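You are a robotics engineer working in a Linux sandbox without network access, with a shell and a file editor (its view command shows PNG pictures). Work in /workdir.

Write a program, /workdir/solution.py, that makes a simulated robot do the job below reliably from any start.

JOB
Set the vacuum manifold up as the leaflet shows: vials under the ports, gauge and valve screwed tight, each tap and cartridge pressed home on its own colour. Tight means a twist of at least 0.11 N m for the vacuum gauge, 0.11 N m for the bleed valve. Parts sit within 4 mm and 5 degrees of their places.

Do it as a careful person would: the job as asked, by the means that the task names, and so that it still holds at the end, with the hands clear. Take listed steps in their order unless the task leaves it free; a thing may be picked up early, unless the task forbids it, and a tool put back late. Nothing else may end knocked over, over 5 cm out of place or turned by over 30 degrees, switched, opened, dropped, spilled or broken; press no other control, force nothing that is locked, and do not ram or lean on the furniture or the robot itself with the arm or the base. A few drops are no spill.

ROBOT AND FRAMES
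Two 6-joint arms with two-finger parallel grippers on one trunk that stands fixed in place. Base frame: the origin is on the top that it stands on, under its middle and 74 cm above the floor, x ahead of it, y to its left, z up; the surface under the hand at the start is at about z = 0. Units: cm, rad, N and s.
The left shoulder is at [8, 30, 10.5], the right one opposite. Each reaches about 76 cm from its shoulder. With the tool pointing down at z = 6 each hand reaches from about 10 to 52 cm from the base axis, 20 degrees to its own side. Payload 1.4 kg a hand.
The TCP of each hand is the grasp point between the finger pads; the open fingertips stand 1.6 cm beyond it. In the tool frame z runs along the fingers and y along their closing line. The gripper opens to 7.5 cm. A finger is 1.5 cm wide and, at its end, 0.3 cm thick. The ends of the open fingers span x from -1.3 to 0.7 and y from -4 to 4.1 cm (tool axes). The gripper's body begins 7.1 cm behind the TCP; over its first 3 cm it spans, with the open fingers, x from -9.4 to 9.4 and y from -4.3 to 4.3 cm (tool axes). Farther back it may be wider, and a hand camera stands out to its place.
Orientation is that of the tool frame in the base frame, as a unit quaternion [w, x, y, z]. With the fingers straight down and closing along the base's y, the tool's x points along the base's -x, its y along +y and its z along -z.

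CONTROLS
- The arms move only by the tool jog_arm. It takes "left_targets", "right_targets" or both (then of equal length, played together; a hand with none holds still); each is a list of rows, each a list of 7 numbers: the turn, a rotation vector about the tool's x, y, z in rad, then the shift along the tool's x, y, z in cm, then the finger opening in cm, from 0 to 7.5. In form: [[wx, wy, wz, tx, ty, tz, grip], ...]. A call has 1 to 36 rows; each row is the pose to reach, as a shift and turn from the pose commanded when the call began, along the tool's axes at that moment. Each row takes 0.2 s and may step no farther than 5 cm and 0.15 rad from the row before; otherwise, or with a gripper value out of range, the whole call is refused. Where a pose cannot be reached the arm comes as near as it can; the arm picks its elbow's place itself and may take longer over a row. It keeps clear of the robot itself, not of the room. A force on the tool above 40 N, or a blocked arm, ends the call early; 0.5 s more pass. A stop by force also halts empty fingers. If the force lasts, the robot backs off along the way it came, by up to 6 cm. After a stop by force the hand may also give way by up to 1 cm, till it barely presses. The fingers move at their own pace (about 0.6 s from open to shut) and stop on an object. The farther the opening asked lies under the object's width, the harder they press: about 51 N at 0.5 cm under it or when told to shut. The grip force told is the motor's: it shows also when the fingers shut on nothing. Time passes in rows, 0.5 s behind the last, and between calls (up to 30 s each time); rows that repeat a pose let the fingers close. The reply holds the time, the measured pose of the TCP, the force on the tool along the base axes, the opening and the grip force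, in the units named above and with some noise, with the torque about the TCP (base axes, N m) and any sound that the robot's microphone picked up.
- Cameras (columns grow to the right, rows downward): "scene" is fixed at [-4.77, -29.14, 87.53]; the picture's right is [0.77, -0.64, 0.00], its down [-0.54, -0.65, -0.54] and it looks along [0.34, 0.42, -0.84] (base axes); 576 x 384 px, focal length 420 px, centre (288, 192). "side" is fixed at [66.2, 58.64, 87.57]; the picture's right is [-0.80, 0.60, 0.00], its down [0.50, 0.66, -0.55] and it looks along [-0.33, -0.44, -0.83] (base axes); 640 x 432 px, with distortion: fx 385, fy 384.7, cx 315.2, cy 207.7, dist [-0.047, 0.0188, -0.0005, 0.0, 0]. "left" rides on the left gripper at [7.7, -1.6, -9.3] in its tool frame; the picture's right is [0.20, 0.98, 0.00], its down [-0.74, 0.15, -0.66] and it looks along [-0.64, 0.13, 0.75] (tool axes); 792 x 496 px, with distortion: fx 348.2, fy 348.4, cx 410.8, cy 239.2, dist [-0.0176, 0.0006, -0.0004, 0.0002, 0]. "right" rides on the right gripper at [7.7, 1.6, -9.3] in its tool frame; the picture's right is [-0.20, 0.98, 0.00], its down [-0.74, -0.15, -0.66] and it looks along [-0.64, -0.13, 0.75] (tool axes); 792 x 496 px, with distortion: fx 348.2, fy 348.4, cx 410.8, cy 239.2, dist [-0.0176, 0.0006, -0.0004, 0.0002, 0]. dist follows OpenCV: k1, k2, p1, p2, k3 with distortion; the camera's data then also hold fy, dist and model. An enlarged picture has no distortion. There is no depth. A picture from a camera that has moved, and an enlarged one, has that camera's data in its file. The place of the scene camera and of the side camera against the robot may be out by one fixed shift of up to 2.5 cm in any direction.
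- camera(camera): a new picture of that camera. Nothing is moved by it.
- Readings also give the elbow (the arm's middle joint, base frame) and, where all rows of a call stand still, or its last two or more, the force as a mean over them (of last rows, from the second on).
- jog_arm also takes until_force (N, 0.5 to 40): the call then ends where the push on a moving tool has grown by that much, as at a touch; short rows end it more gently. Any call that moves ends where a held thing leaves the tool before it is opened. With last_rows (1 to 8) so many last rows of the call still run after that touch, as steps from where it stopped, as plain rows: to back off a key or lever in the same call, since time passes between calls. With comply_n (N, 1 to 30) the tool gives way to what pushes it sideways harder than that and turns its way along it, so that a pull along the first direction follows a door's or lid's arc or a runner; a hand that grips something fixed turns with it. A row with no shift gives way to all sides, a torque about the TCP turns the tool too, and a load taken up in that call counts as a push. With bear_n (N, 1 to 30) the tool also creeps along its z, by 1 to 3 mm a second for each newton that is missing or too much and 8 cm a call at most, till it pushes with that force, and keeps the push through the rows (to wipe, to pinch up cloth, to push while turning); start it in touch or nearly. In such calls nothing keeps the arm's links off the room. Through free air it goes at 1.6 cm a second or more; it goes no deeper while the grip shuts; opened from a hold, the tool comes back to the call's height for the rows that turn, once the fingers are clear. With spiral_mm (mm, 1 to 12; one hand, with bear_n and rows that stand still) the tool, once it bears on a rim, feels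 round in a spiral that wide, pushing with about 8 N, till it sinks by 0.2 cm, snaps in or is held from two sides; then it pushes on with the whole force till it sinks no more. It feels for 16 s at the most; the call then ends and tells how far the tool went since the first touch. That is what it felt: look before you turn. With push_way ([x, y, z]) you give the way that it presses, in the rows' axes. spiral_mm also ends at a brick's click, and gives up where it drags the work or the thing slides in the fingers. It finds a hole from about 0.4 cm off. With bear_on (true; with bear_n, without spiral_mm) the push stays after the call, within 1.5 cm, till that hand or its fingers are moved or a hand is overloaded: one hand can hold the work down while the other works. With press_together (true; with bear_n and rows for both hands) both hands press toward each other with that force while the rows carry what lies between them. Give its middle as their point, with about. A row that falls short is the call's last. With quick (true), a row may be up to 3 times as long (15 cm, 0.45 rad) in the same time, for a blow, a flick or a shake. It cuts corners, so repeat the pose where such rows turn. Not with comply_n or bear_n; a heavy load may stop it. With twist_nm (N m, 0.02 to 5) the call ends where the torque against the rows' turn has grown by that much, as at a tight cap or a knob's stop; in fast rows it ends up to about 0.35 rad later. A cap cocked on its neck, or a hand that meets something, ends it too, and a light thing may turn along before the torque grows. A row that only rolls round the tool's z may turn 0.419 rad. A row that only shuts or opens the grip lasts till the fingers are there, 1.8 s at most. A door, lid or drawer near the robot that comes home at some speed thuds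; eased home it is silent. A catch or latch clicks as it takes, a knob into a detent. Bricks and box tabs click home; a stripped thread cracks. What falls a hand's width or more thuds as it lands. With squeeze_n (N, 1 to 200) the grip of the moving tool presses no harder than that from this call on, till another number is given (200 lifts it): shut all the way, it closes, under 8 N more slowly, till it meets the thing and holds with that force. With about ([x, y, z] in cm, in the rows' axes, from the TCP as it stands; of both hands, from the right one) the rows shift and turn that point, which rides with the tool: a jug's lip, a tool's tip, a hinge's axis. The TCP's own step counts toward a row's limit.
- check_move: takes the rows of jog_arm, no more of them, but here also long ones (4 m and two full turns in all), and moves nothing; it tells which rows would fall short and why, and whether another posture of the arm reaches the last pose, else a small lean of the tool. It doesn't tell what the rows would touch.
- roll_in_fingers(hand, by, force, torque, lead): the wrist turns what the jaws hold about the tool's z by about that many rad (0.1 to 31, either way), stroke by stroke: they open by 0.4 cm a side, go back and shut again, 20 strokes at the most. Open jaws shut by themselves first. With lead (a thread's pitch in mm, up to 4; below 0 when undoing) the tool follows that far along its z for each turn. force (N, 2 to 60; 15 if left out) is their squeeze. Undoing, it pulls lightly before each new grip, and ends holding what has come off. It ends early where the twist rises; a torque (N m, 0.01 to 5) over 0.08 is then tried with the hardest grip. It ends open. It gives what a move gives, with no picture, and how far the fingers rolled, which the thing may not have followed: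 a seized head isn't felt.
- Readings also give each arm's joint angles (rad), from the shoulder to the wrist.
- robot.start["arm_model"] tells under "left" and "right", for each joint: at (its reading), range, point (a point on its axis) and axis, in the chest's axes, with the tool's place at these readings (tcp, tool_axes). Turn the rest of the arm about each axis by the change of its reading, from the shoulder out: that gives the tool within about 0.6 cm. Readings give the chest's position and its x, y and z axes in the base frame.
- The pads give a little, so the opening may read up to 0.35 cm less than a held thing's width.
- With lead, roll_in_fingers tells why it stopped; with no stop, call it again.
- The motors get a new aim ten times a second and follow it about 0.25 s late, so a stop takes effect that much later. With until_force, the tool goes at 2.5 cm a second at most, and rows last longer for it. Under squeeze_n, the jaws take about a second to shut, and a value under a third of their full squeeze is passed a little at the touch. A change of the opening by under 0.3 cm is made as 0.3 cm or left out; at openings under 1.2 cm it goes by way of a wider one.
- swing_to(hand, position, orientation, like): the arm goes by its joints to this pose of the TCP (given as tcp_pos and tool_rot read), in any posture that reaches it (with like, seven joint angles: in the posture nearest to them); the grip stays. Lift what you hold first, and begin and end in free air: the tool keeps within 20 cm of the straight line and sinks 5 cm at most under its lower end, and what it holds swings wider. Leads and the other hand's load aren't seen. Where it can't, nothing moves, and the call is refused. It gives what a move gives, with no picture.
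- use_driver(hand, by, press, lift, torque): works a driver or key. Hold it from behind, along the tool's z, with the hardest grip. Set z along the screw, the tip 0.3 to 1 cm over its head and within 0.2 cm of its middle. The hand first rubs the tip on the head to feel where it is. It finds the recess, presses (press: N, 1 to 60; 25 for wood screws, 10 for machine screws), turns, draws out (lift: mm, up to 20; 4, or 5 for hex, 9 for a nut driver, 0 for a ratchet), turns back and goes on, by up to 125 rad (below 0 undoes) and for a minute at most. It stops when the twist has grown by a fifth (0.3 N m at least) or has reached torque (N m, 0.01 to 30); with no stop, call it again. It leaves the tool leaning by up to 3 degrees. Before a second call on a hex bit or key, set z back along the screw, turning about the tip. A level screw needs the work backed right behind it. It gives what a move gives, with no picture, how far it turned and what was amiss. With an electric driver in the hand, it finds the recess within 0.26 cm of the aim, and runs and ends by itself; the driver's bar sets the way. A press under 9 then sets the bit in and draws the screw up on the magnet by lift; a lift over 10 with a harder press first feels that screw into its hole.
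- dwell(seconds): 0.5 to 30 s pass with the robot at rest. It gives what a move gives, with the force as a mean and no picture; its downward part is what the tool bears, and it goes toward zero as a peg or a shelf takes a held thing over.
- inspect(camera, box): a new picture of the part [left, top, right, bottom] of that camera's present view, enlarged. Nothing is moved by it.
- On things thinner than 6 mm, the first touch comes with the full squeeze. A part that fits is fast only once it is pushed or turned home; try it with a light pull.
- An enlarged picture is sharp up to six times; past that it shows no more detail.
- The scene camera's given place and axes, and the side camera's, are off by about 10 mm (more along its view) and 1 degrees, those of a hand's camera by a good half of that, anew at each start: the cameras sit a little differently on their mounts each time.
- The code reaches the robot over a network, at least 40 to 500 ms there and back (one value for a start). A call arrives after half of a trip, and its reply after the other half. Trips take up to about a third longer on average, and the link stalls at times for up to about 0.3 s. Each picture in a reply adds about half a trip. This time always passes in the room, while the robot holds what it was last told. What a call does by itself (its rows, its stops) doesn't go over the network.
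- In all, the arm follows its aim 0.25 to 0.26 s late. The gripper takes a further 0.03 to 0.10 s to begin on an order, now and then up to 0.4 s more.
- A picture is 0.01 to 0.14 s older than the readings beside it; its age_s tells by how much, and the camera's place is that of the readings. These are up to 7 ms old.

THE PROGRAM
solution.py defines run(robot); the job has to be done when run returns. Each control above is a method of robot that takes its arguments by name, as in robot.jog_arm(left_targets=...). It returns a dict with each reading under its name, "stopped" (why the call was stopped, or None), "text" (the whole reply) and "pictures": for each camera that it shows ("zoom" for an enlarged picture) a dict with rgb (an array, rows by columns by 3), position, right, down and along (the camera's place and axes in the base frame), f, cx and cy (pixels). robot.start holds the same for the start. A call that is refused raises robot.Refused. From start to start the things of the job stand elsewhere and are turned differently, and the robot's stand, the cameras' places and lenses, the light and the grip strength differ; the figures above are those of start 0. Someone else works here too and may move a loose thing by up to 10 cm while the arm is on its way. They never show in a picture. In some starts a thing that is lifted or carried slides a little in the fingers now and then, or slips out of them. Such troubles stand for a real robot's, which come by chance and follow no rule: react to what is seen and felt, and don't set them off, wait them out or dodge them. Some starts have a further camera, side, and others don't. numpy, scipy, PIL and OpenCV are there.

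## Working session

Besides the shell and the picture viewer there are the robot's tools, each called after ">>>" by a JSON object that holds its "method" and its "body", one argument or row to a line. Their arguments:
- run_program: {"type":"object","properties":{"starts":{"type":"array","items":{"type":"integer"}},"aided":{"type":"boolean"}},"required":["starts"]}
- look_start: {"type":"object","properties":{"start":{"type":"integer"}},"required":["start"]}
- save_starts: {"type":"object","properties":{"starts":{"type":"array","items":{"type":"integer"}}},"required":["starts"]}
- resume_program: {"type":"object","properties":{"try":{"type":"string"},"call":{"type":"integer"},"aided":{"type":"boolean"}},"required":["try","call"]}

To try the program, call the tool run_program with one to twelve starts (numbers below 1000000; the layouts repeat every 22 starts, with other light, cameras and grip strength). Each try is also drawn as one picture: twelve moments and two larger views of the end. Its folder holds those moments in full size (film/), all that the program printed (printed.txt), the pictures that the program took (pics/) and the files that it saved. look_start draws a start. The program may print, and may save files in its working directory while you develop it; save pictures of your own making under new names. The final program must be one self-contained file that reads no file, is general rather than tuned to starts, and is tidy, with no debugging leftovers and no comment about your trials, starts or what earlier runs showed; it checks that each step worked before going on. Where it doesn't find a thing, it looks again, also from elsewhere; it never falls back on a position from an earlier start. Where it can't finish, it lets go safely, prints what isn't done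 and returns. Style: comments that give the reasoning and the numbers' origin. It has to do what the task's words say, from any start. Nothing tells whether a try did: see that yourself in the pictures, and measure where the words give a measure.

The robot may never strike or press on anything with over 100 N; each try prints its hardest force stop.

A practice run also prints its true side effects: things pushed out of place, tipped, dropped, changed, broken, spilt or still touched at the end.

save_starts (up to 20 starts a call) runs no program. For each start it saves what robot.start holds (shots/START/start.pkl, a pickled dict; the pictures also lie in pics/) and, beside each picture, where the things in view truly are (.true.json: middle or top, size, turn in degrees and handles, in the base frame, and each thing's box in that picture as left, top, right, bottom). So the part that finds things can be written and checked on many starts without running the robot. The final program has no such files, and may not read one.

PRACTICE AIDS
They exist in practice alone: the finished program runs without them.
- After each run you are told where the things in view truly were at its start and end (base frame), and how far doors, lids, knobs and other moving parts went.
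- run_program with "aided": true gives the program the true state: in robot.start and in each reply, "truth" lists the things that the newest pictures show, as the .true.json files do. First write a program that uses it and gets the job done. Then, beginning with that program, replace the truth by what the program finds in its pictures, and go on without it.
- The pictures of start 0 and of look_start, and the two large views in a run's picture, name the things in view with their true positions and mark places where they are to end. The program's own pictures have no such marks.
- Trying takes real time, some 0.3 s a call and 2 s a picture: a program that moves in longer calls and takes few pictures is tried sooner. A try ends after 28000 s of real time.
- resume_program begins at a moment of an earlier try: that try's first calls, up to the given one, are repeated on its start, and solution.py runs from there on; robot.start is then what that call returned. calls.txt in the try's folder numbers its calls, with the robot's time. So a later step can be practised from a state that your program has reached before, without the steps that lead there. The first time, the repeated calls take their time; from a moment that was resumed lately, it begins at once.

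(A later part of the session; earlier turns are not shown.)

```bash
cd /workdir/src; cat m_job.py
```

```text
from l_fit import *  #dev
from harness import save, STATE, Tap  #dev
import traceback  #dev


# ======================================================================================
# Pressing home and screwing tight
# ======================================================================================

HOME = 0.08         # cm. A tap or a cartridge that has not snapped in rests 0.1 to 0.2 cm too high; the cameras tell 0.04.
TWIST = 0.18        # N m beyond the joints' friction: well over the 0.11 asked for, as that friction varies by 0.04
# The jaws slip at a twist of about 0.7 x squeeze x radius, and so cannot strip a thread.
SLIP, MOST_SLIP = 0.26, 0.45


class Fastener(Fitter):
    unheard = 0         # snaps that are missing although everything has been pressed again

    def unlatched(self):
        """How many of the taps and cartridges that count as set are not, going by the snaps and the pops."""
        return sum(t.kind in PRESSED for t in self.built) - self.sounds.snaps + len(self.sounds.pops) - self.unheard

    def has_snapped(self, part):
        """Its own snap was heard, and not that of the tap under it, taking again."""
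        return part.snaps > 0 and self.unlatched() < 0

    def press(self, arm):
        """Push the load till it snaps in. Tell whether it is in its hole; then it is let go, or it might lift the cover.

        It takes at 18 to 25 N, and only if the push is straight. The robot counts an arm that stays wound up so far
        as blocked, so the hard pushes are short. The last ones rock the part, in case it is not as upright as it looks."""
        part, is_in = arm.load, True
        foot, upright, lean = inv(part.grip)[:3, 3], self.aim_for(arm, arm.tool), np.zeros(3)
        pushes = [([8], 0)] + [([force, force, 8], 0) for force in (18, 23, 27, 31)] + [([29, 29, 8], 0.03)] * 4
        part.presses += 1

        def posture(lean):
            return arm.model.solve(shift(apply(arm.tool, foot)) @ pose(rot(lean) @ upright[:3, :3]) @ shift(-foot))[0]

        try:
            for k, (forces, rock) in enumerate(pushes):
                on_rim = k > 3 and self.from_seat(arm)[2] > 0.55
                if self.has_snapped(part) or on_rim or rock and part.snaps:
                    break
                self.check_load(arm)
                snaps = self.sounds.snaps
                with contextlib.suppress(Stopped):
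                    arm.push(forces, foot, posture(lean + rock * rot(k * PI / 2 * EZ) @ EX))
                    lean += 0.5 * np.clip(to_twist(upright @ inv(arm.tool))[:3], -0.03, 0.03) * (rock == 0)
                part.snaps += self.sounds.snaps - snaps
                part.cleared = len(self.sounds.pops) if k > 3 else part.cleared
                log("   press", forces[0], "of", round(arm.strength(arm.q, foot)), self.from_seat(arm), arm.force, "lean", np.degrees(to_twist(arm.tool @ inv(upright))[:3]).round(1), "open", arm.opening, "snaps", part.snaps)  #dev
            with contextlib.suppress(Stopped):
                arm.push([1.5], foot, posture(lean))
            log("   eased", self.from_seat(arm), arm.force)  #dev
            if not self.has_snapped(part):
                sight = self.measure(arm, part)
                is_in = bool(sight.found or part.snaps) and sight.aside < 0.3 and sight.height < 0.5
                part.snaps *= is_in
        finally:
            if is_in:
                self.let_go(arm, upright @ inv(part.grip))
        return is_in

    def review(self):
        """If a push fit has come out, have one stack after the other pressed again, the nearest to the sound first."""
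        bases, pops = [self.places[t].base for t in self.built if t is not self.tank], self.sounds.pops
        suspects = [t for t in self.built if t.kind in PRESSED and t not in bases and t.cleared < len(pops)]
        if self.unlatched() > 0 and suspects:
            self.built.remove(min(suspects, key=lambda t: norm(t.pose[:2, 3] - pops[-1][:2])))
            log("SUSPECT", [t.name for t in suspects if t not in self.built])  #dev
        elif self.unlatched() > 0:
            self.unheard += self.unlatched()

    def arc(self, arm, tool, axis, angles, opening):
        """Postures in which the tool has turned by these angles round an upright axis, and which of them are free."""
        tools = shift(axis) @ turn(EZ, angles) @ shift(-axis) @ tool
        Q, reach = arm.model.solve(tools, 2)
        free = (reach > 0.07) & (arm.model.solve(shift(0, 0, 1) @ tools, 1)[1] > 0.04)
        if free.any():
            free[free] = self.world.room(arm, Q[free], opening, 0.5, [*self.fittings, *self.arms.values()])[0] > 0.3
        return Q, free & (np.abs(np.diff(Q, axis=0, prepend=Q[:1])).max(1) < 0.4)

    def start_thread(self, arm):
        """Turn the load as far as the grip that brought it lets it be turned, so that it stands safely."""
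        foot = apply(arm.tool, inv(arm.load.grip)[:3, 3])
        Q, free = self.arc(arm, shift(0, 0, -0.8) @ arm.tool, foot, -0.1 * np.arange(30), arm.opening)
        Q = Q[:np.argmin(np.r_[free, False])]
        try:
            if len(Q):
                arm.follow(Q, False)
            log("   turned", len(Q) * 0.1, self.from_seat(arm), arm.force)  #dev
            arm.push([1], PAD)
        finally:        # the readings are off while the arm twists, but the thread is known to be in its boss
            self.let_go(arm, shift(0, 0, 0.35) @ self.aim_for(arm, arm.tool) @ inv(arm.load.grip))

    def best_stroke(self, part):
        """How far the part can be turned clockwise in one go, and the arm and the grip at the start of that."""
        grips, angles, strokes = GRIPS[part.kind], -0.13 * np.arange(75), []
        M = shift(part.pose[:3, 3])
        for arm, k in itertools.product(self.arms.values(), np.flatnonzero((grips.slants < 1) & (grips.costs < 0.25))):
            free = self.arc(arm, M @ grips.poses[k], M[:3, 3], angles, grips.widths[k] + 1.8)[1]
            for first in np.flatnonzero(free & ~np.r_[False, free[:-1]]):
                count = np.argmin(np.r_[free[first:], False])
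                spare = max(count - 24, 0) // 2
                angle, grip = 0.13 * (count - 2 * spare - 1), turn(EZ, angles[first + spare]) @ grips.poses[k]
                tried = sum(side == arm.side and norm(to_twist(inv(M @ grip) @ tool)[:3]) < 0.3 for side, tool in part.failed)
                strokes.append((np.log(angle + 0.01) - 1.2 * grips.slants[k] - grips.costs[k] - tried, angle, arm, grip))
        if not strokes or max(s[1] for s in strokes) < 0.3:
            raise NoWay(f"there is no room to turn the {part.name}")
        return max(strokes, key=lambda s: s[0])[1:]

    def screw(self, part):
        """Turn a fitting that stands in its boss, stroke by stroke, till it has borne the twist in two grips running."""
        angle, arm, grip = self.best_stroke(part)
        log("   strokes", arm.side, round(angle, 2), np.degrees(angle_between(grip[:3, 2], -EZ)).round())  #dev
        radius = HOLDS[part.kind][0]
        part.width, opening = 2 * radius, 2 * radius + 1.8
        angles = np.linspace(0, -angle, int(angle / 0.12) + 3)
        tools = shift(part.pose[:3, 3]) @ turn(EZ, [0, -angle / 2, -angle]) @ grip
        part.failed.append((arm.side, tools[0]))
        self.reach(arm, shift(0, 0, 2.5) @ tools[0], opening)
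        self.watch(arm, part, tools)
        frictions, slip, passed, borne = [0.07], SLIP, 0, 0
        try:
            for n in range(int(32 / angle) + 8):        # the thread takes 16 to 19 rad
                sight = self.measure(arm, part)
                if not sight.marks:
                    raise Displaced("the manifold is not where it was seen")
                if not sight.found or sight.aside > 0.35 or sight.tilt > 0.2:
                    part.pose = None
                    raise Trouble(f"the {part.name} does not stand in its boss")
                if borne >= 2 and sight.height < 0.13:
                    return self.done(part)
                axis = np.r_[self.places[part].pose[:2, 3], part.pose[2, 3]]
                tool = shift(axis) @ grip
                if n:       # the way back, with open jaws, tells how much of the torque that is read is friction
                    arm.follow(self.arc(arm, tool, axis, angles[:passed][::-1], opening)[0])
                    frictions.append(abs(arm.torque[2]))
                else:
                    arm.move(tool, 0.45)
                arm.settle(tool, PAD, 0.15, 3)
                arm.set_grip(0, slip / (0.007 * radius))
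                if not is_between_jaws(arm, part):
                    raise Trouble(f"the jaws have not shut on the {part.name}")
                # Aiming 0.6 cm too low presses the thread in with about 3 N.
                Q = self.arc(arm, shift(0, 0, -np.clip(2 * sight.height, 0, 0.6)) @ tool, axis, angles, opening)[0]
                # Jaws that slip for long walk off the part, so near the end the twist is read every half radian.
                passed, twists = 0, []
                for piece in np.array_split(Q, int(angle / (0.55 if sight.height < 0.2 else 1.5)) + 1):
                    arm.follow(piece, False)
                    passed, twists = passed + len(piece), twists + [arm.torque[2] - np.median(frictions)]
                    if twists[-1] > TWIST:
                        break
                log("   stroke", n, "slip", round(slip, 2), "open", arm.opening, "twist", np.array(twists), "friction", round(frictions[-1], 2), "force", arm.force)  #dev
                arm.set_grip(opening)
                borne = borne + 1 if twists[-1] > TWIST else 0
                if not borne and sight.height < 0.06 and twists[-1] > 0.4 * TWIST:      # the jaws slip too early
                    slip = min(1.25 * slip, MOST_SLIP)
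            raise Trouble(f"the {part.name} does not get tight")
        finally:
            arm.set_grip(opening)
            if part.pose is not None:
                self.draw_off(arm, part)

    def done(self, part):
        """Note that a part is in its place. What is fast stands exactly on its seat, and a plate tells best where the tank is."""
        log("SET", part.name)  #dev
        print(f"The {part.name} is in its place.")
        seat = self.places[part].pose
        if part.kind in FASTENED:
            part.pose = seat @ turn(EZ, yaw_of(inv(seat) @ part.pose))
        elif part.kind not in KINDS:
            self.move_manifold(flat(*part.pose[:2, 3], yaw_of(part.pose)) @ inv(flat(*seat[:2, 3], yaw_of(seat))))
            sight = Sight(inv(self.places[part].pose) @ part.pose)
            if sight.tilt > 0.03 or abs(sight.height) > 0.45:       # the tank leaves it no room for that
                part.pose = self.places[part].pose
        self.built.append(part)
        self.manifold_is_fresh = False


# ======================================================================================
# The job
# ======================================================================================

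def clearance(grips, M):
    """For each grip on a thing at M, the height of the hand's lowest point, from the side where that is highest."""
    balls, heights = hand_balls("left", round(grips.widths.max() + 0.9, 1)), []
    for tools in M @ grips.turns[:, None] @ grips.poses:
        low = (tools[:, 2, :3] @ balls[:, :3].T + tools[:, 2, 3:] - balls[:, 3] - 0.3 * (balls[:, 3] > 1)).min(1)
        heights.append(np.where(np.abs(tools[:, 2, 1]) < 0.45, low, -9))
    return np.max(heights, 0)


def releases(thing, grips, rest):
    """For each grip, the pose at which to let a thing go so that it settles into the pose rest, and the cost of that.
    Where the hand would meet the bench first, a part that is to lie is tipped a little or sinks the last millimetres."""
    lies = thing.kind in KINDS and abs(rest[2, 2]) < 0.9
    tips = np.array([0, 0.1, -0.1, 0.2, -0.2, 0.3, -0.3] if lies else [0])
    poses = np.array([shift(0, 0, -foot_height(thing, M)) @ M for M in turn(EY, tips) @ rest])
    rises = np.maximum(0.06 - np.array([clearance(grips, M) for M in poses]), 0)
    costs = np.where(rises < (1 if lies else 0.01), 3 * rises + 6 * np.abs(tips)[:, None], np.inf)
    k = costs.argmin(0)
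    return shift(np.outer(rises[k, np.arange(len(k))], EZ)) @ poses[k], costs.min(0)


@functools.cache
def rests_of(thing):
    """Each way to rest on the bench, with the cost of leaving the thing so from each grip, and the grips that take it so."""
    grips = GRIPS[thing.kind]
    sound = np.array([bear_on_waist(thing, grips.turns @ M, width).any() for M, width in zip(grips.poses, grips.widths)])
    return [(rest, releases(thing, grips, rest)[1] + (n > 0), sound & (clearance(grips, rest) > 0))      # the first is the safest
            for n, rest in enumerate(KINDS[thing.kind].poses if thing.kind in KINDS else [np.eye(4)])]


MISHAPS = Trouble, ValueError, IndexError       # the latter two from a fit that has broken down
TANK_SHIFT = 3.6        # cm. The tank may end up to 5 cm from where it stood, and the work nudges it by some millimetres.


class Job(Fastener):
    def __init__(self, robot):
        super().__init__(robot)
        self.tank_is_settled = False

    def weakness(self, arm, part, Q):
        """What it costs if a part that is to be pressed home is held so that the arm cannot press hard."""
        if part.kind not in PRESSED:
            return 0
        return np.clip((36 - arm.strength(Q, PAD)) / 4, 0, 6) + 4 * arm.is_cramped(Q + 26 * arm.wind(Q, PAD))

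    def putting(self, arm, part):
        place = self.places[part]
        mouth = apply(place.pose, EZ * place.depth)
        screens = [s for t in self.built if t.kind in FASTENED and t is not place.base and t is not part for s in t.solids]

        def drawbacks(tools, Q):
            # The hand's own camera has to look down on the place, past the parts that stand round it.
            eyes = apply(tools, arm.model.mount[:3, 3])
            flatness = np.interp(unit(eyes - mouth)[:, 2], [0, 0.15, 0.45], [6 if part.kind in KINDS else 2.5, 2.5, 0])
            return flatness + 2 * hidden(screens, eyes, mouth + EZ) + self.weakness(arm, part, Q)

        return Options(self.world, arm, part, place.pose, False, place.lift, extra=drawbacks)

    def put_costs(self, part):
        """For each arm, what it costs to set a part in with each grip. Any will do for one that has no place yet."""
        if self.places[part].base not in self.built:
            return {arm: GRIPS[part.kind].costs for arm in self.arms.values()}
        holder, part.holder = part.holder, None
        costs = {arm: self.putting(arm, part).cost + GRIPS[part.kind].costs for arm in self.arms.values()}
        part.holder = holder
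        return costs

    def prospects(self, part):
        """As put_costs, but with a grip that does not suit its place the part may be put down and taken anew, twice."""
        costs = self.put_costs(part)
        for _ in range(2):
            best = np.minimum(*costs.values())
< truncated lines 258-411 >
...d in KINDS else self.lower_plate)(arm, tool)
        if part.kind in BOSSES:
            return self.start_thread(arm)
        if part.kind == "vial":
            self.lower_vial(arm, tool)
        arm.push([0], PAD)
        self.let_go(arm, self.aim_for(arm, arm.tool) @ inv(part.grip))
        self.accept(arm, part)

    def lower_vial(self, arm, tool):
        """A push would wedge it beside the hole in the rack's middle plate, which it finds by itself. A free arm may rest
        as high as a vial that has caught on that plate, but then it reads under 5 N."""
        self.sink(arm, 1.3)
        for aside in (np.zeros(3), *circle(0, 0, 0, 0.2, 3)[:, :3]):        # later tries feel round the aim
            aim = shift(aside) @ self.aim_for(arm, tool)
            arm.settle(shift(0, 0, 1.3) @ aim, inv(arm.load.grip)[:3, 3], 0.1, 2, 0.15, False)
            arm.move(shift(0, 0, 0.25) @ aim, 0.35, False)
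            log("   down", self.from_seat(arm), "force", arm.force)  #dev
            if self.from_seat(arm)[2] < 0.6 or arm.force[2] < 5.5:
                return
            arm.move(shift(0, 0, 2) @ aim, 0.35, False)
        arm.move(shift(0, 0, self.places[arm.load].lift) @ aim, 0.6, False)
        raise Trouble(f"the {arm.load.name} catches in the rack")

    def accept(self, arm, part):
        """Look whether a part that was let go sits in its place."""
        sight = self.measure(arm, part)
        if self.has_snapped(part):      # that tells more than the pictures
            return self.done(part)
        if not sight.found:
            self.watch(arm, part, [arm.tool])
            sight = self.measure(arm, part)
        if part.kind in PRESSED:        # without a snap, it takes three hard presses to be sure
            sits = sight.height < 0.3 if part.snaps else part.presses >= 3 and sight.height < HOME
        else:       # a vial's height is hard to see; one that has caught on the rack's middle plate stands 0.8 cm too high
            sits = sight.height < 0.55 if part.kind == "vial" else self.lies_in_place(part)
        # A plate is not lifted out again on the word of two pictures: a search from more sides is to tell.
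        if not sight.found and part.kind != "vial" or not sits and part.kind not in KINDS:
            part.pose = None
        if part.pose is None or not sits or part.kind in KINDS and (sight.aside > 0.4 or sight.tilt > 0.12):
            raise Trouble(f"the {part.name} does not sit in its place")
        self.done(part)

    def lies_in_place(self, part):
        """Whether a plate does. It is compared with the faint glass, and the rack is seen through that too."""
        if part.pose is None or part.kind in KINDS:
            return False
        sight, (height, tilt) = Sight(inv(self.places[part].pose) @ part.pose), (0.7, 0.07) if part is self.rack else (0.45, 0.04)
        return sight.aside < 0.9 and sight.turn < 0.1 and sight.height < height and sight.tilt < tilt

    def has_entered(self, part):
        """Whether a part that is to be fastened stands in its hole. It may be fast, so it must not be lifted."""
        if part.pose is None or part.kind not in FASTENED or self.places[part].base not in self.built:
            return False
        sight = Sight(inv(self.places[part].pose) @ part.pose)
        return self.has_snapped(part) or sight.aside < 0.35 and sight.height < self.places[part].depth + 0.15 and sight.tilt < 0.2

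    def fasten(self, part):
        if part.kind in BOSSES:
            return self.screw(part)
        if self.has_snapped(part):
            return self.done(part)
        costs = {arm: np.minimum(cost, 12) for arm, cost in self.put_costs(part).items()}
        arm = min(costs, key=lambda arm: self.best_grip(arm, part, costs[arm], 1).cost)
        self.grasp(arm, part, costs[arm], 1)
        self.watch(arm, part, [arm.tool])
        self.measure(arm, part)
        if self.press(arm):
            self.accept(arm, part)

    def examine(self, part):
        """Look closely at a part that was found near its place, to tell whether it stands in it."""
        if part.kind in FASTENED and self.places[part].base in self.built \
                and norm(part.pose[:3, 3] - self.places[part].pose[:3, 3]) < 1.5:
            for arm in self.arms.values():
                self.watch(arm, part, [arm.tool])
            for _ in range(2):
                self.measure(self.nearest(part.pose[:3, 3]), part)

    def seek(self, part):
        """Look for a part round where it was last, on the manifold too, and then on the whole bench."""
        bench = self.bench_points()
        lid = apply(self.tank.pose, lattice([-10, -5, 0], [10, 5, 0], 2.5).reshape(-1, 3))
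        lid[:, 2] = TANK_TOP + 2 if self.cover in self.built else TANK_FLOOR + RACK_TOP + 0.8
        everywhere = np.vstack([bench, lid])
        areas = [] if part.last_pose is None else [everywhere[norm(everywhere[:, :2] - part.last_pose[:2, 3], axis=1) < 14]]
        for P in areas + [everywhere]:
            self.forget_pictures()
            if P is everywhere:
                for side in SIDES:
                    self.look_over(P, side, 5)
            else:
                self.look_at(P, 3 if part.kind in KINDS else 4, distance=(24, 45) if part.kind in KINDS else (32, 48))
            self.search([part], P, 3 if part.kind in KINDS else 2)
            if part.pose is not None:
                return self.examine(part)
        raise Trouble(f"the {part.name} was not found")

    def seek_manifold(self):
        """The plate that was last set in shows better than the glass."""
        for arm in self.arms.values():
            if arm.load in (self.rack, self.cover):     # it would hide the view
                (self.put_back if norm((arm.load.pose - self.tank.pose)[:2, 3]) > 12 else self.stage)(arm)
        top = next(t for t in (self.cover, self.rack, self.tank) if t in self.built)
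        before = top.pose
        self.forget_pictures()
        P = before[:3, 3] + lattice([-12, -12, 4], [12, 12, 4], 3).reshape(-1, 3)
        self.look_at(P, 4, distance=(32, 48), elevation=(40, 90), but=self.built)
        try:
            self.search([top], P, 2, 0 if top is self.tank else before[2, 3])
        finally:
            now, top.pose = top.pose, before
        if now is None:
            raise Trouble("the manifold was not found")
        # Its ends look alike, but nobody has turned it round.
        self.move_manifold(now @ turn(EZ, PI * (np.cos(yaw_of(now) - yaw_of(before)) < 0)) @ inv(before))
        self.manifold_is_fresh = True

    def loose(self):
        return [t for t in (self.rack, self.cover, *self.parts) if t not in self.built and t.pose is not None]

    def earlier(self, part):
        """What may still be set in before this part."""
        steps = self.left()
        return [t for step in steps[:1 + [part in step for step in steps].index(True)] for t in step if t is not part]

    def is_near_tank(self, part, M):
        """Whether what is still to be built on the tank could be in the way of a hand that takes the part from M."""
        return bool(part.kind in FASTENED and min(s.gap(M[:3, 3]) for s in self.tank.solids) < 18)

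    def hemmed_in(self):
        """The parts that lie so near the tank that what is built on it would keep the hands from them."""
        found = []
        for part in self.loose():
            if self.is_near_tank(part, part.pose) and part.regrips < 3 and len(part.failed) < 6 and not self.has_entered(part):
                with self.as_if_set(self.earlier(part)):
                    cost = self.plan_aside(part)[0]
                found += [part] * bool(cost > 5.5 and self.plan_aside(part)[0] < cost - 2)
        return found

    def rake_out(self, part):
        """There is no grip on this part. A new look may show that it lies otherwise; if not, it is swept to a better place."""
        before, others, choices = part.pose, self.world.fixed + self.world.solids([part]), []
        part.stuck += 1
        try:
            if part.stuck == 1 or part.kind not in KINDS or before[2, 3] > 4:
                raise NoWay(f"no grip on the {part.name}")
            rakes = {arm: self.rakes(arm, part) for arm in self.arms.values()}
            for way in np.vstack([circle(0, 0, 0, far, 14)[:, :3] for far in (2, 4, 6)]):
                swept = apply(shift(np.outer([0.3, 0.6, 1], way)) @ before, part.balls[:, :3])
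                if room_between(others, swept, part.balls[:, 3], 1).min() < -0.15:
                    continue
                sweeps = [(cost, arm, tool) for arm in rakes for tool, cost in zip(*self.sweeps(arm, part, rakes[arm], way))]
                cost, arm, tool = min(sweeps, key=lambda sweep: sweep[0], default=(np.inf, None, None))
                if np.isfinite(cost):
                    part.pose = shift(way) @ before
                    # Where no sweep is enough, the one that gains most room will do for a start.
                    room = min(s.gap(middle_of(part)) for s in others)
                    choices.append((cost + min(self.plan_aside(part)[0], 20) - 0.5 * min(room, 10), arm, tool, way))
                    part.pose = before
            log("RAKE", part.name, [(round(c[0], 1), c[1].side, c[3].round(1)) for c in sorted(choices, key=lambda c: c[0])[:4]])  #dev
            if not choices:
                raise NoWay(f"the {part.name} cannot be got at")
            _, arm, tool, way = min(choices, key=lambda choice: choice[0])
            print(f"Sweeping the {part.name} out of its corner.")
            self.sweep(arm, part, tool, way)
        finally:
            part.pose = None

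    def advance(self, parts):
        """Do the next thing toward setting these parts in."""
        for arm in self.arms.values():
            if arm.load is not None:
                return self.go_on_with(arm, arm.load in parts)
        if not self.tank_is_settled:
            self.tank_is_settled = True
            return self.make_reachable()
        for part in filter(self.lies_in_place, parts):
            return self.done(part)
        entered = list(filter(self.has_entered, parts))
        hemmed = self.hemmed_in() if self.cover in parts + self.built else []
        # Screwing drags the manifold about, so what lies close to it is moved away first.
        if entered and not (hemmed and entered[0].kind in BOSSES):
            return self.fasten(entered[0])
        parts, plans = [] if entered else self.most_pressing(parts), []
        for part in hemmed:
            log("HEMMED", part.name, part in parts)  #dev
            if part not in parts:
                arm = self.plan_aside(part)[1]
                self.take(arm, part, GRIPS[part.kind].costs)
                return self.stage(arm)
        parts = hemmed or parts
        for part in parts:
            if part.pose is not None and not any(plan[0] < 5 for plan in plans):
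                plans.append((*self.plan(part), part))
        if all(np.isinf(plan[0]) for plan in plans):
            for part in parts:
                if part.pose is None:
                    return self.seek(part)
            # What is left lies too close to other things: clear the nearest of these away.
            middle = middle_of(parts[0])
            near = sorted((min(s.gap(middle) for s in t.solids), n, t) for n, t in enumerate(self.loose()) if t is not parts[0])
            plans = [(cost + gap, arm, later, t) for gap, _, t in near[:3] if gap < 9 for cost, arm, later in [self.plan_aside(t)]]
        cost, arm, later, part = min(plans, key=lambda plan: plan[0], default=(np.inf,) * 4)
        if np.isinf(cost):
            return self.rake_out(min(parts, key=lambda part: part.stuck))
        print(f"Taking the {part.name} with the {arm.side} hand.")
        log("PLAN", part.name, round(cost, 1))  #dev
        self.take(arm, part, later)

    def recover(self, trouble):
        for arm in self.arms.values():
            if arm.adrift:
                arm.set_grip(arm.grip)      # for a reading of the jaws at rest
                arm.anchor()
            part = arm.load
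            if part is not None and not is_between_jaws(arm, part):
                part.pose = arm.tool @ inv(part.grip)
                part.holder = arm.load = part.pose = None
                arm.set_grip(min(part.width + 1.5, 7.5))
        if isinstance(trouble, Displaced):
            self.seek_manifold()
        elif isinstance(trouble, (Stopped, NoWay)):        # most often the other arm was too near
            for arm in sorted(self.arms.values(), key=lambda arm: -arm.tool[2, 3]):
                if arm.load is None:
                    self.park(arm)

    def steps(self):
        """In the leaflet's order."""
        if STATE.get("short"):  #dev
            return [self.rack], [self.cover], self.taps[:3], self.cartridges[:3]  #dev
        return [self.rack], self.vials, [self.cover], self.fittings, self.taps, self.cartridges

    def left(self):
        """What is still to be set in, step by step."""
        return [parts for step in self.steps() if (parts := [part for part in step if part not in self.built])]

    def work(self):
        """Go on till all is done, or till 24 moves running have set nothing more in. A part needs two or three."""
        trouble, most, idle = None, 0, 0
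        while self.left() and idle < 24:
            if STATE["clock"] > STATE["until"]:  #dev
                break  #dev
            try:
                save(self, f"s{STATE['calls']}")  #dev
                self.recover(trouble)
                trouble = None
                self.advance(self.left()[0])
            except MISHAPS as error:
                log("TROUBLE", error if isinstance(error, Trouble) else traceback.format_exc())  #dev
                print("Trying anew:", error)
                trouble = error
            self.review()
            most, idle = max(most, len(self.built)), 0 if len(self.built) > most else idle + 1

    def withdraw(self):
        """Put down what is still held, and take both hands clear of the work."""
        for arm in 2 * sorted(self.arms.values(), key=lambda arm: arm.load is not None):
            try:
                self.recover(None)
                if arm.load is not None:
                    self.stage(arm)
                self.park(arm)
            except MISHAPS as error:
                print("While leaving:", error)


def run(robot):
    robot = Tap(robot)  #dev
    job = Job(robot)
    try:
        job.look_round()
        log("missing", [t.name for t in job.world.things.values() if t.pose is None])  #dev
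        save(job, "survey")  #dev
        job.work()
    except Exception as error:      # whatever it is, the hands are to let go safely
        print("Giving up:", repr(error))
        log(traceback.format_exc())  #dev
    job.withdraw()
    left = [part.name for parts in job.left() for part in parts]
    print("Not done: " + ", ".join(left) if left else "The manifold is set up.")
    log("END", left)  #dev
```

```bash
cd /workdir/src; sed -n 255,415p m_job.py
```

```text
        costs = self.put_costs(part)
        for _ in range(2):
            best = np.minimum(*costs.values())
            onward = np.min([np.minimum(leaving + best[takes].min(initial=20), 20) for _, leaving, takes in rests_of(part)], 0)
            costs = {arm: np.minimum(cost, onward + 4.5 + 3 * part.regrips + GRIPS[part.kind].costs) for arm, cost in costs.items()}
        return costs

    def plan(self, part, costs=None):
        """The cost, the arm to take the part with, and what each grip will cost later on."""
        costs = costs or self.prospects(part)
        return min(((self.best_grip(arm, part, later).cost, arm, later) for arm, later in costs.items()), key=lambda plan: plan[0])

    def plan_aside(self, part):
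        """As plan, for a part that is only to be put elsewhere."""
        return self.plan(part, {arm: GRIPS[part.kind].costs for arm in self.arms.values()})

    @contextlib.contextmanager
    def as_if_set(self, parts):
        """For a look ahead: these parts are in their places meanwhile."""
        before, built = [(part.pose, part.last_pose) for part in parts], self.built
        for part in parts:
            part.pose, self.built = self.places[part].pose, self.built + [part]
        try:
            yield
        finally:
            self.built = built
            for part, poses in zip(parts, before):
                part.pose, part.last_pose = poses

    def effort(self, part):
        """What it would cost to set a part in that lay in the open: 1 to 5 where its place is in good reach."""
        return min(cost[rests_of(part)[0][2]].min() for cost in self.prospects(part).values())

    def most_pressing(self, parts):
        """These parts, or the one of them that has to go first because the others would bar the way to its place."""
        if parts[0].kind not in FASTENED:
            return parts
        with self.as_if_set(parts):
            crowded = {part: self.effort(part) for part in parts}
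        hard = {part: self.effort(part) for part in parts if crowded[part] > 4.5}
        barred = [part for part in hard if crowded[part] > hard[part] + 1.5]
        return [max(barred, key=hard.get)] if barred else parts

    def worst_effort(self, move):
        """That of the parts at the manifold's ends, were the tank moved so."""
        before, worst = self.tank.pose, 0
        self.tank.pose = move @ before
        with contextlib.ExitStack() as ahead:
            ahead.enter_context(self.as_if_set([self.rack, self.cover]))
            for step in (self.fittings, self.taps, self.cartridges):
                worst = max(worst, self.effort(step[0]), self.effort(step[-1]))
                ahead.enter_context(self.as_if_set(step))
        self.tank.pose = before
        return worst

    def make_reachable(self):
        """A port next to one arm's foot is too near for that arm and too far for the other. Then the empty tank is drawn
        a little way off by a wall, which is lifted by a hair so that the tank cannot tip."""
        tank, choices = self.tank, []
        present, walls = self.worst_effort(np.eye(4)), unit(GRIPS["tank"].poses[:, :3, 3] * [1, 1, 0])
        for outward in (EX, EY, -EX, -EY) if present > 8 else ():
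            way = TANK_SHIFT * tank.pose[:3, :3] @ outward
            swept = apply(shift(np.outer([0.5, 1], way)) @ tank.pose, tank.balls[:, :3])
            if room_between(self.world.fixed + self.world.solids([tank]), swept, tank.balls[:, 3], 1).min() > 0.7:
                costs, effort = np.where(walls @ outward > 0.9, GRIPS["tank"].costs, np.inf), self.worst_effort(shift(way))
                for arm in self.arms.values():
                    grasp = self.best_grip(arm, tank, costs, 2,
                                           lambda tools, _: 99 * (inverse(arm.side, shift(way) @ tools)[1] < 0.07))
                    choices += [(effort + 0.2 * grasp.cost, arm, grasp, way)] * bool(grasp.cost < 20 and effort < present - 1)
        log("EFFORT", round(present, 1), [(round(c[0], 1), c[1].side, c[3]) for c in choices])  #dev
        if not choices:
            return
        _, arm, grasp, way = min(choices, key=lambda choice: choice[0])
        before, tank.width = tank.pose, grasp.width
        self.reach(arm, shift(0, 0, 3) @ grasp.tool, 3.4)
        try:
            self.close_on(arm, tank, grasp.tool, HOLDS["tank"][3])
            start, aim = arm.tool, shift(EZ) @ grasp.tool
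            arm.move(aim, 0.35, False)
            for _ in range(2):      # the second pull makes up for what the arm has given way
                aim = shift((way - (arm.tool - start)[:3, 3]) * [0.9, 0.9, 0]) @ aim
                arm.move(aim, 0.3, False)
                log("   drawn", (arm.tool - start)[:3, 3], arm.force, arm.opening)  #dev
            drawn = shift((arm.tool - start)[:3, 3] * [1, 1, 0])
            arm.move(drawn @ grasp.tool, 0.3, False)
            before = drawn @ before
        finally:
            tank.pose = before
            arm.set_grip(3.4)
            self.draw_off(arm, tank)
        self.seek_manifold()

    def free_spots(self, part, rest, arms, count):
        """Random level poses on the bench that have room for the part: in reach of these arms, the roomiest more often."""
        P = self.bench_points()
        tank = box(*(span(half + 3) for half in TANK_HALF), (0, TANK_TOP)).moved(self.tank.pose)
        solids = self.world.fixed + self.world.solids([part]) + [tank]
        room = np.min([s.gap(P) - 3 * (s.centre[2] + s.extent[2] > 5) for s in solids], 0)
        size = 12.5 if part.kind not in KINDS else 5.5 if part.kind in ("cartridge", "vial") else 3.5
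        weight = (np.clip(room - size + 1, 0, 4) + 0.4 * (room > 0.3 * size) + 1e-6) * (norm(P, axis=1) > 19)
        for arm in arms:
            far = norm(P[:, :2] - [8, 30 * SIDES[arm.side]], axis=1)
            weight *= np.interp(far, [13, 15, 48, 60], [0.01, 1, 1, 0.01])
        P = RANDOM.choice(P, count, p=weight / weight.sum()) + RANDOM.uniform(-1, 1, (count, 3))
        spots = shift(P * [1, 1, 0]) @ turn(EZ, RANDOM.uniform(-PI, PI, count))
        gap = room_between(solids, apply(spots @ rest, part.balls[:, :3]), part.balls[:, 3], 2)
        return spots[gap > min(0.9 * gap.max(), 1.5)]

    def stage(self, arm):
        """Put the load down where one of the hands can take it in a better grip."""
        part, found = arm.load, []
        part.regrips += 1
        later = self.prospects(part)
        for n, (rest, _, takes) in enumerate(rests_of(part)):
            (released,), (risk,) = releases(part, present_grip(part), rest)
            leasts = {each: cost[takes].min(initial=np.inf) for each, cost in later.items()}
            least, costs = min(leasts.values()), []
            if risk + (n > 0) + least + 2 >= min((f[0] for f in found), default=np.inf):
                continue
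            for spot in self.free_spots(part, rest, {arm, min(leasts, key=lambda each: leasts[each] - 2 * (each is arm))}, 400):
                down = Options(self.world, arm, part, spot @ released, False, 3)
                if np.isfinite(down.cost[0]):
                    again = 0
                    for ahead in [[]] + [self.earlier(part)] * self.is_near_tank(part, spot):
                        with self.as_if_set(ahead):
                            again = max(again, min((Options(self.world, each, part, spot @ rest, True, 4, takes & (cost < least + 4))
                                                    .cost + cost).min() for each, cost in later.items()))
                    costs.append(down.cost[0] + min(again, least + 10) + 0.02 * norm(spot[:3, 3] - arm.tool[:3, 3]))
                    found.append((costs[-1] + risk + (n > 0), down.tool[0], spot @ rest))
                    good = np.sum(np.array(costs) < least + 6)
                    if good >= 8 or len(costs) >= (40 if good else 120):
                        break
        if not found:
            return self.put_back(arm)
        cost, tool, M = min(found, key=lambda f: f[0])
        print(f"Putting the {part.name} down, to take it anew.")
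        log("stage", part.name, len(found), "cost", round(cost, 1), middle_of(part, M), "slope", round(M[2, 2], 2))  #dev
        self.put_down(arm, tool, M)

    def go_on_with(self, arm, is_due):
        """Set the load in, unless it is not its turn, has missed twice, or is held much worse than it could be."""
        part = arm.load
        if is_due and part.misses < 2:
            options = self.putting(arm, part)
            cost = options.cost[0]
            if cost < 6 or cost < self.effort(part) + 5 + 3 * part.regrips:
                return self.fit_in(arm, options.tool[0])
        self.stage(arm)

    def fit_in(self, arm, tool):
        part = arm.load
        part.failed.append((arm.side, tool))
        part.misses += 1
        if part.kind in PRESSED:
            self.set_in(arm, tool, self.press)
            return self.accept(arm, part)
        (self.set_in if part.kind in KINDS else self.lower_plate)(arm, tool)
        if part.kind in BOSSES:
            return self.start_thread(arm)
        if part.kind == "vial":
            self.lower_vial(arm, tool)
```

```bash
cd /workdir/src; cat f_arm.py; sed -n 1,90p j_survey.py
```

```text
from e_world import *  #dev


# ======================================================================================
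# Moving a soft arm with friction to a fraction of a millimetre
# ======================================================================================

# Measured on the arms, joint by joint.
STIFFNESS = np.array([80, 80, 80, 10, 10, 10.0])                        # N m for each rad that a joint lags
PLAY = np.array([0.0039, 0.001, 0.0004, 0.0012, 0.0015, 0.0021])        # rad by which a link trails its motor
# A motor trails its aim (rad) by its friction, by an offset, and by a sag that grows with the lever of the weight.
LAG = np.array([[0.0063, 0, 0], [0.0106, -0.006, 0.017], [0.0135, -0.005, 0.005], [0.013, -0.001, -0.002],
                [0.015, 0, 0], [0.014, 0, 0]])
FLEX = 0.085            # under a load, a link gives way against its motor by this share of the motor's lag
MOST_WIND = np.array([0.2, 0.2, 0.2, 0.5, 0.5, 0.5])                    # rad of lag, beyond which the arm counts as blocked
WEIGHTS = {"cover": 3.4, "rack": 1.5, "gauge": 0.8, "valve": 0.8}       # N, by the sag that they cause
SCATTER = 0.0035        # rad. Joints stick and slip, so any move ends about this far off, and no smaller one can be made.


class Trouble(Exception):
    """A step did not go as planned. The job looks again and tries anew."""


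class NoWay(Trouble):
    """A move that cannot be made. Nothing has moved."""


class Stopped(Trouble):
    """The robot has ended a move early."""


class Sounds:
    """How often a push fit was heard to take, and where the moving hand was each time that one came out."""

    def __init__(self):
        self.snaps, self.pops = 0, []


class Arm:
    """q: the joints' angles less their play. aim: the joints of the pose that was last commanded."""

    def __init__(self, robot, model, sounds):
        self.robot, self.model, self.side, self.sounds = robot, model, model.side, sounds
        self.lag, self.lag_doubt = LAG.copy(), np.tile(np.diag([0.002, 0.006, 0.009]) ** 2, (6, 1, 1))
        self.way = np.zeros(6)
        self.q = self.read = self.aim = joints_of(self.side, robot.start[self.side + "_joint angles"])
        self.grip, self.adrift, self.load = 7.5, True, None
        self.mate = None                    # the other arm
        self.planned = []                   # postures that the other arm is to keep clear of
        self.parked = np.array([1.25 * (self.side == "left"), -0.45, 1.4, 1.2, 0, 0])
        self.take(robot.start)

    def take(self, reply):
        read = joints_of(self.side, reply[self.side + "_joint angles"])
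        pull, friction, moved = self.aim - self.sag(read) - read, self.lag[:, 0], read - self.read
        self.way = np.where((np.abs(pull) > 0.6 * friction) & (np.abs(moved) > 2 * PLAY), np.sign(pull),
                            np.clip(self.way + moved / PLAY, -1, 1))
        strain = pull - np.clip(pull, -friction, friction) + self.bearing(read)
        self.read, self.q = read, read - PLAY * self.way - FLEX * strain
        self.opening = reply[self.side + "_opening"]
        self.force, self.torque = (np.array(reply[self.side + name]) for name in ("_wrist_force", "_torque"))

    def note(self, reply):
        """Take in the reply to a move. A stop sets the commanded pose of both arms to the measured one."""
        for arm in (self, self.mate):
            if reply["stopped"]:
                arm.aim, arm.adrift = joints_of(arm.side, reply[arm.side + "_joint angles"]), True
            arm.take(reply)
        heard = str(reply.get("heard"))
        self.sounds.snaps += heard.count("snap")
        self.sounds.pops += [self.tool[:3, 3]] * heard.count("pop")

    @property
    def tool(self):
        return self.model.tool(self.q)

    def lag_terms(self, q, way):
        return np.c_[way, np.ones(6), np.r_[0, self.model.weight(q), 0, 0]]

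    def wind(self, q, point):
        """By how much each joint has to be wound up for each newton that a point on the tool presses down with."""
        return -jacobian(self.side, q, point)[..., 5, :] / 100 / STIFFNESS

    def strength(self, q, point):
        """How hard that point can press (N)."""
        wind = self.wind(q, point)
        room = np.minimum(np.where(wind > 0, Q_HIGH - q, q - Q_LOW) - 0.02, MOST_WIND)
        return (np.maximum(room, 0.02) / (np.abs(wind) + 1e-6)).min(-1)

    def is_cramped(self, Q):
        """Whether the robot would refuse these postures, as the hand's camera or motor comes near the arm's foot."""
        camera, motor = np.moveaxis(apply(forward(self.side, Q), [[9, -2 * SIDES[self.side], -11], [-4.4, 0, -10]]), -2, 0)
        foot = cone(0, 12, 1e-3, x=6, y=30 * SIDES[self.side])
        return (foot.gap(camera) < 9) | (foot.gap(motor) < 13.6)

    def bearing(self, q):
        """The wind that bears the load's weight."""
        weight = 0 if self.load is None else WEIGHTS.get(self.load.kind, 0)
        return -weight * self.wind(q, apply(inv(self.load.grip), 2.4 * EZ)) if weight else np.zeros(6)

    def sag(self, q):
        return (self.lag * self.lag_terms(q, np.zeros(6))).sum(1) + self.bearing(q)

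    def links(self, F, margins):
        out = []
        for k, radius in zip((1, 2, 3), LINK_RADIUS + np.array(margins)):
            out += [rod(F[k][:3, 3], F[k + 1][:3, 3], radius), cone(-radius, radius, radius).moved(F[k + 1])]
        return out

    def solids(self, q=None):
        """What of the arm hides things from a camera."""
        F = self.model.frames(self.q if q is None else q)
        hand = hand_solids(round(self.opening, 1)) + [box((0, 10.6), span(3.6), (-13, -9.7))]
        return self.links(F, [0, 0, 0]) + [s.moved(F[-1]) for s in hand]

    def berth(self, q):
        """What the other arm keeps out of. The robot itself refuses to bring a wrist within 5 cm of an upper arm."""
        F = self.model.frames(q)
        load = [] if self.load is None else self.load.shape.placed(F[-1] @ inv(self.load.grip))
        hand = box((-11.5, 13), span(8), (-17, TIP + 2)).moved(F[-1])
        return self.links(F, [4, 3, 2.5]) + [cone(-10, 8, 9).moved(F[0]), hand] + load

    def anchor(self, q=None):
        """Rows count from the commanded pose, which is not told after a stop. A swing sets it anew."""
        q = np.clip(self.read + self.sag(self.read) if q is None else q, Q_LOW + 0.004, Q_HIGH - 0.004)
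        M, self.aim, self.adrift = forward(self.side, q), q, False
        try:
            self.note(self.robot.swing_to(hand=self.side, position=M[:3, 3].tolist(), like=reading_of(self.side, q),
                                          orientation=np.roll(Rotation.from_matrix(M[:3, :3]).as_quat(), 1).tolist()))
        except self.robot.Refused:      # the stop has left the command at about the measured pose
            self.aim = self.read

    def jog(self, rows, aim, **options):
        """Send rows that end at the joint angles aim. Where they are cut short, the commanded pose is not known."""
        rows = np.c_[rows, np.full(len(rows), self.grip)].tolist()
        try:
            reply, self.aim = self.robot.jog_arm(**{self.side + "_targets": rows}, **options), aim
        except self.robot.Refused as refusal:
            raise NoWay(f"the robot refused: {refusal}")
        self.note(reply)
        short = re.search(r"short by ([\d.]+) cm and ([\d.]+) rad", reply["text"])
        self.adrift |= bool(short)
        if reply["stopped"] or short and (float(short[1]) > 0.3 or float(short[2]) > 0.04):
            self.aim = self.read
            raise Stopped(f"the {self.side} arm stopped: {reply['stopped'] or short[0]}")

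    def send(self, aims, **options):
        """Command these joint angles, one row each, with more rows between them where a step is too long."""
        aims = np.vstack([self.aim, np.clip(aims, Q_LOW + 0.004, Q_HIGH - 0.004)])
        while True:
            poses = forward(self.side, aims)
            steps = to_twist(inv(poses[:-1]) @ poses[1:])
            long = np.flatnonzero((norm(steps[:, :3], axis=1) > 0.135) | (norm(steps[:, 3:], axis=1) > 4.8))
            if not len(long):
                break
            aims = np.insert(aims, long + 1, (aims[long] + aims[long + 1]) / 2, 0)
        at = 0
        while at < len(aims) - 1:
            rows = to_twist(inv(poses[at]) @ poses[at:at + 37])
            fits = norm(np.diff(rows[:, :3], axis=0), axis=1) < 0.149      # far round, rotation vectors part faster
            rows = rows[1:1 + (len(fits) if fits.all() else fits.argmin())]
            at += len(rows)
            self.jog(rows, aims[at], **options)

    def follow(self, Q, free=True, **options):
        """Lead the joints through the angles Q, each by as much as it trails. free: nothing will be touched."""
        if self.adrift:
            self.anchor()
        lead = self.lag[:, 0] + PLAY
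        start = last = self.q
        way, aims = np.clip((self.aim - self.sag(start) - start) / lead, -1, 1), []
        for q in Q:
            way, last = np.clip(way + 2 * (q - last) / SCATTER, -1, 1), q
            aims.append(q + self.sag(q) + FLEX * self.bearing(q) + lead * way)
        self.send(aims, **options)
        if free and not self.adrift:        # a Kalman filter for each joint learns its lag from where it has come to rest
            travelled = np.abs(np.array(Q) - start).max(0)
            self.lag_doubt[:, 1, 1] += (0.002 + 0.01 * min(travelled.max(), 0.4)) ** 2
            lags = self.aim - self.read - self.bearing(self.read)
            for j, terms in enumerate(self.lag_terms(self.read, way)):
                # A lag that is far off the usual one means that the arm has touched something after all.
                if abs(way[j]) == 1 and travelled[j] > SCATTER and abs(lags[j] - LAG[j] @ terms) < 0.035:
                    shared = self.lag_doubt[j] @ terms
                    gain = shared / (terms @ shared + SCATTER ** 2)
                    self.lag[j] += gain * (lags[j] - self.lag[j] @ terms)
                    self.lag_doubt[j] -= np.outer(gain, shared)

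    def line(self, M, step=0.5):
        """Joint angles along the straight line from the tool's pose to M."""
        move = to_twist(inv(self.tool) @ M)
        count = int(max(norm(move[3:]) / step, norm(move[:3]) / (0.08 * step))) + 1
        Q, room = self.model.solve(self.tool @ from_twist(np.outer(np.arange(1, count + 1) / count, move)))
        if room[-1] < -0.03:
            raise NoWay(f"the {self.side} arm cannot reach there")
        return np.clip(Q, Q_LOW, Q_HIGH)

    def move(self, M, step=0.5, free=True):
        self.follow(self.line(M, step), free)

    def miss(self, M, point):
        """How far a point on the tool is from where it would be at the tool pose M."""
        return apply(self.tool, point) - apply(M, point)

    def settle(self, M, point, within, tries, height=0.3, free=True):
        """Bring a point on the tool to where it is at the tool pose M. height: how much that counts against sideways.
        Each joint that moves brings its scatter in, so only those are moved that do more good than that."""
        weights = np.array([4, 4, 4, 1, 1, height])
        for _ in range(tries):
            error = np.r_[to_twist(M @ inv(self.tool))[:3], -self.miss(M, point)] * weights
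            if norm(error) < within:
                break
            J, steps = jacobian(self.side, self.q, point) * weights[:, None], []
            for used in np.array(list(itertools.product((0, 1), repeat=6)))[1:]:
                step = np.linalg.solve((J * used).T @ (J * used) + np.eye(6), (J * used).T @ error)
                steps.append((norm(error - J @ step) ** 2 + norm(0.7 * SCATTER * J * used) ** 2, step))
            left, step = min(steps, key=lambda s: s[0])
            if left > norm(error) ** 2:
                break
            self.follow([np.clip(self.q + step, Q_LOW, Q_HIGH)] * 2, free)
            self.adrift |= free and norm(self.miss(M, point)) > 0.45      # the command cannot be where it is thought to be
        return self.miss(M, point)

    def push(self, forces, point, q=None):
        """Press straight down with a point of the tool that is in touch, in the posture q, with one force (N) after
        the other. Each joint is wound up by its own share of the torque, so no part of the push goes sideways."""
        if self.adrift:
            self.anchor()
        q, aims = self.q if q is None else q, [self.aim]
        for force in forces:
            wind = min(force, self.strength(q, point)) * self.wind(q, point)
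            aim = q + self.sag(q) + (1 + FLEX) * wind + np.clip(wind / 0.02, -1, 1) * self.lag[:, 0] / 2
            aims += list(np.linspace(aims[-1], aim, 3 + int(np.abs(aim - aims[-1]).max() / 0.06))[1:])
        self.send(aims[1:])

    def set_grip(self, opening, squeeze=None):
        self.grip = float(np.clip(opening, 0, 7.5))
        for _ in range(2):      # a stop halts the fingers too
            if self.adrift:
                self.anchor()
            with contextlib.suppress(Stopped):
                return self.jog(np.zeros((2, 6)), self.aim, **({} if squeeze is None else {"squeeze_n": squeeze}))
from i_find import *  #dev
from harness import log  #dev


# ======================================================================================
# The first look round: calibrate both arms and picture the whole bench
# ======================================================================================

def point_doubt(points, covariance):
    """The largest standard deviation (cm) of points of a thing whose pose has this covariance."""
    J = np.concatenate([-skew(points), np.broadcast_to(np.eye(3), (len(points), 3, 3))], 2)
    return np.sqrt(np.einsum("nij,jk,nik->n", J, covariance, J).max() / 3)


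class Scout:
    def __init__(self, robot):
        self.world, self.survey, self.sounds = World(), Survey(), Sounds()
        self.world.arms = self.arms = {side: Arm(robot, model, self.sounds) for side, model in self.survey.arms.items()}
        self.arms["left"].mate, self.arms["right"].mate = self.arms["right"], self.arms["left"]
        self.eyes = Eyes(robot, self.world, self.survey)
        self.pictures, self.sighted, self.calibrating = [], set(), True
        add = self.world.add
        self.holders, self.leaflet = add(Thing("holders", holders_shape())), add(Thing("leaflet", leaflet_shape()))
        self.rack, self.cover = add(Thing("rack", rack_shape())), add(Thing("cover", cover_shape()))
        self.walls, self.unseen = add(Thing("walls", walls_shape())), add(Thing("unseen", unseen_shape()))
        self.unseen.pose, self.tank = np.eye(4), add(Thing("tank", tank_shape()))
        self.vials = [add(Thing(f"vial {k + 1}", vial_shape(), "vial")) for k in range(5)]
        self.fittings = [add(Thing("gauge", gauge_shape())), add(Thing("valve", valve_shape()))]
        self.taps, self.cartridges = ([add(Thing(f"{name} {kind}", shape(colour), kind, name)) for name, colour in COLOURS.items()]
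                                      for kind, shape in (("tap", tap_shape), ("cartridge", cartridge_shape)))
        self.parts = self.vials + self.fittings + self.taps + self.cartridges

    def nearest(self, point):
        return self.arms["left" if point[1] > 0 else "right"]

    def park(self, arm):
        if np.abs(arm.q - arm.parked).max() > 0.1:
            self.go(arm, arm.parked, None)

    def reach(self, arm, M, opening=None):
        """Travel to a tool pose. The other arm makes way if it has to."""
        def gap():
            Q, things = arm.model.solve(M)[0][None], list(self.world.things.values())
            now, parked = (self.world.room(arm, Q, opening or arm.grip, 2, but)[0] for but in (things, things + [arm.mate]))
            return now if now < parked else 2

        if arm.mate.load is None and gap() < 2:
            self.park(arm.mate)
        for last in (False, True):
            try:
                if gap() < -0.5:
                    raise NoWay(f"the {arm.mate.side} arm is in the way")
                return travel(self.world, arm, M, opening)
            except NoWay:
                if last or arm.mate.load is not None:
                    raise
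                self.park(arm.mate)

    def go(self, arm, q, opening=7.5):
        """Take an arm to a posture, and tell whether it has got there."""
        try:
            travel(self.world, arm, arm.model.tool(q), opening)
        except Trouble:
            return False
        return True

    def forget_pictures(self):
        """Things move, so each search starts from new pictures; and each picture takes 5 MB while it is worked on."""
        self.pictures, self.sighted = [], set()
        channels.cache_clear()
        paints.cache_clear()

    def snap(self, arm):
        picture = self.eyes.take(arm)
        self.pictures.append(picture)
        if self.calibrating:
            if len(self.survey.finger_sightings[arm.side]) < 5:
                self.sight_fingers(picture)
            for thing in (self.holders, self.cover, self.rack):
                self.sight(thing, picture)
            self.solve()
        return picture

    def sight_fingers(self, picture):
        """The fingers in a picture tie the camera to the place where things are gripped."""
        shape, tool = fingers_shape(picture.opening), self.survey.arms[picture.side].tool(picture.q)
        first = not self.survey.finger_sightings[picture.side]
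        guesses = slide(shape, tool, picture, 1.5, keep=3) if first else [tool]
        result = max((fit(shape, M, [picture], spread(1, 0.7), narrowing(0.6 if first else 0.2, 0.06))
                      for M in guesses), key=lambda r: r.score)
```

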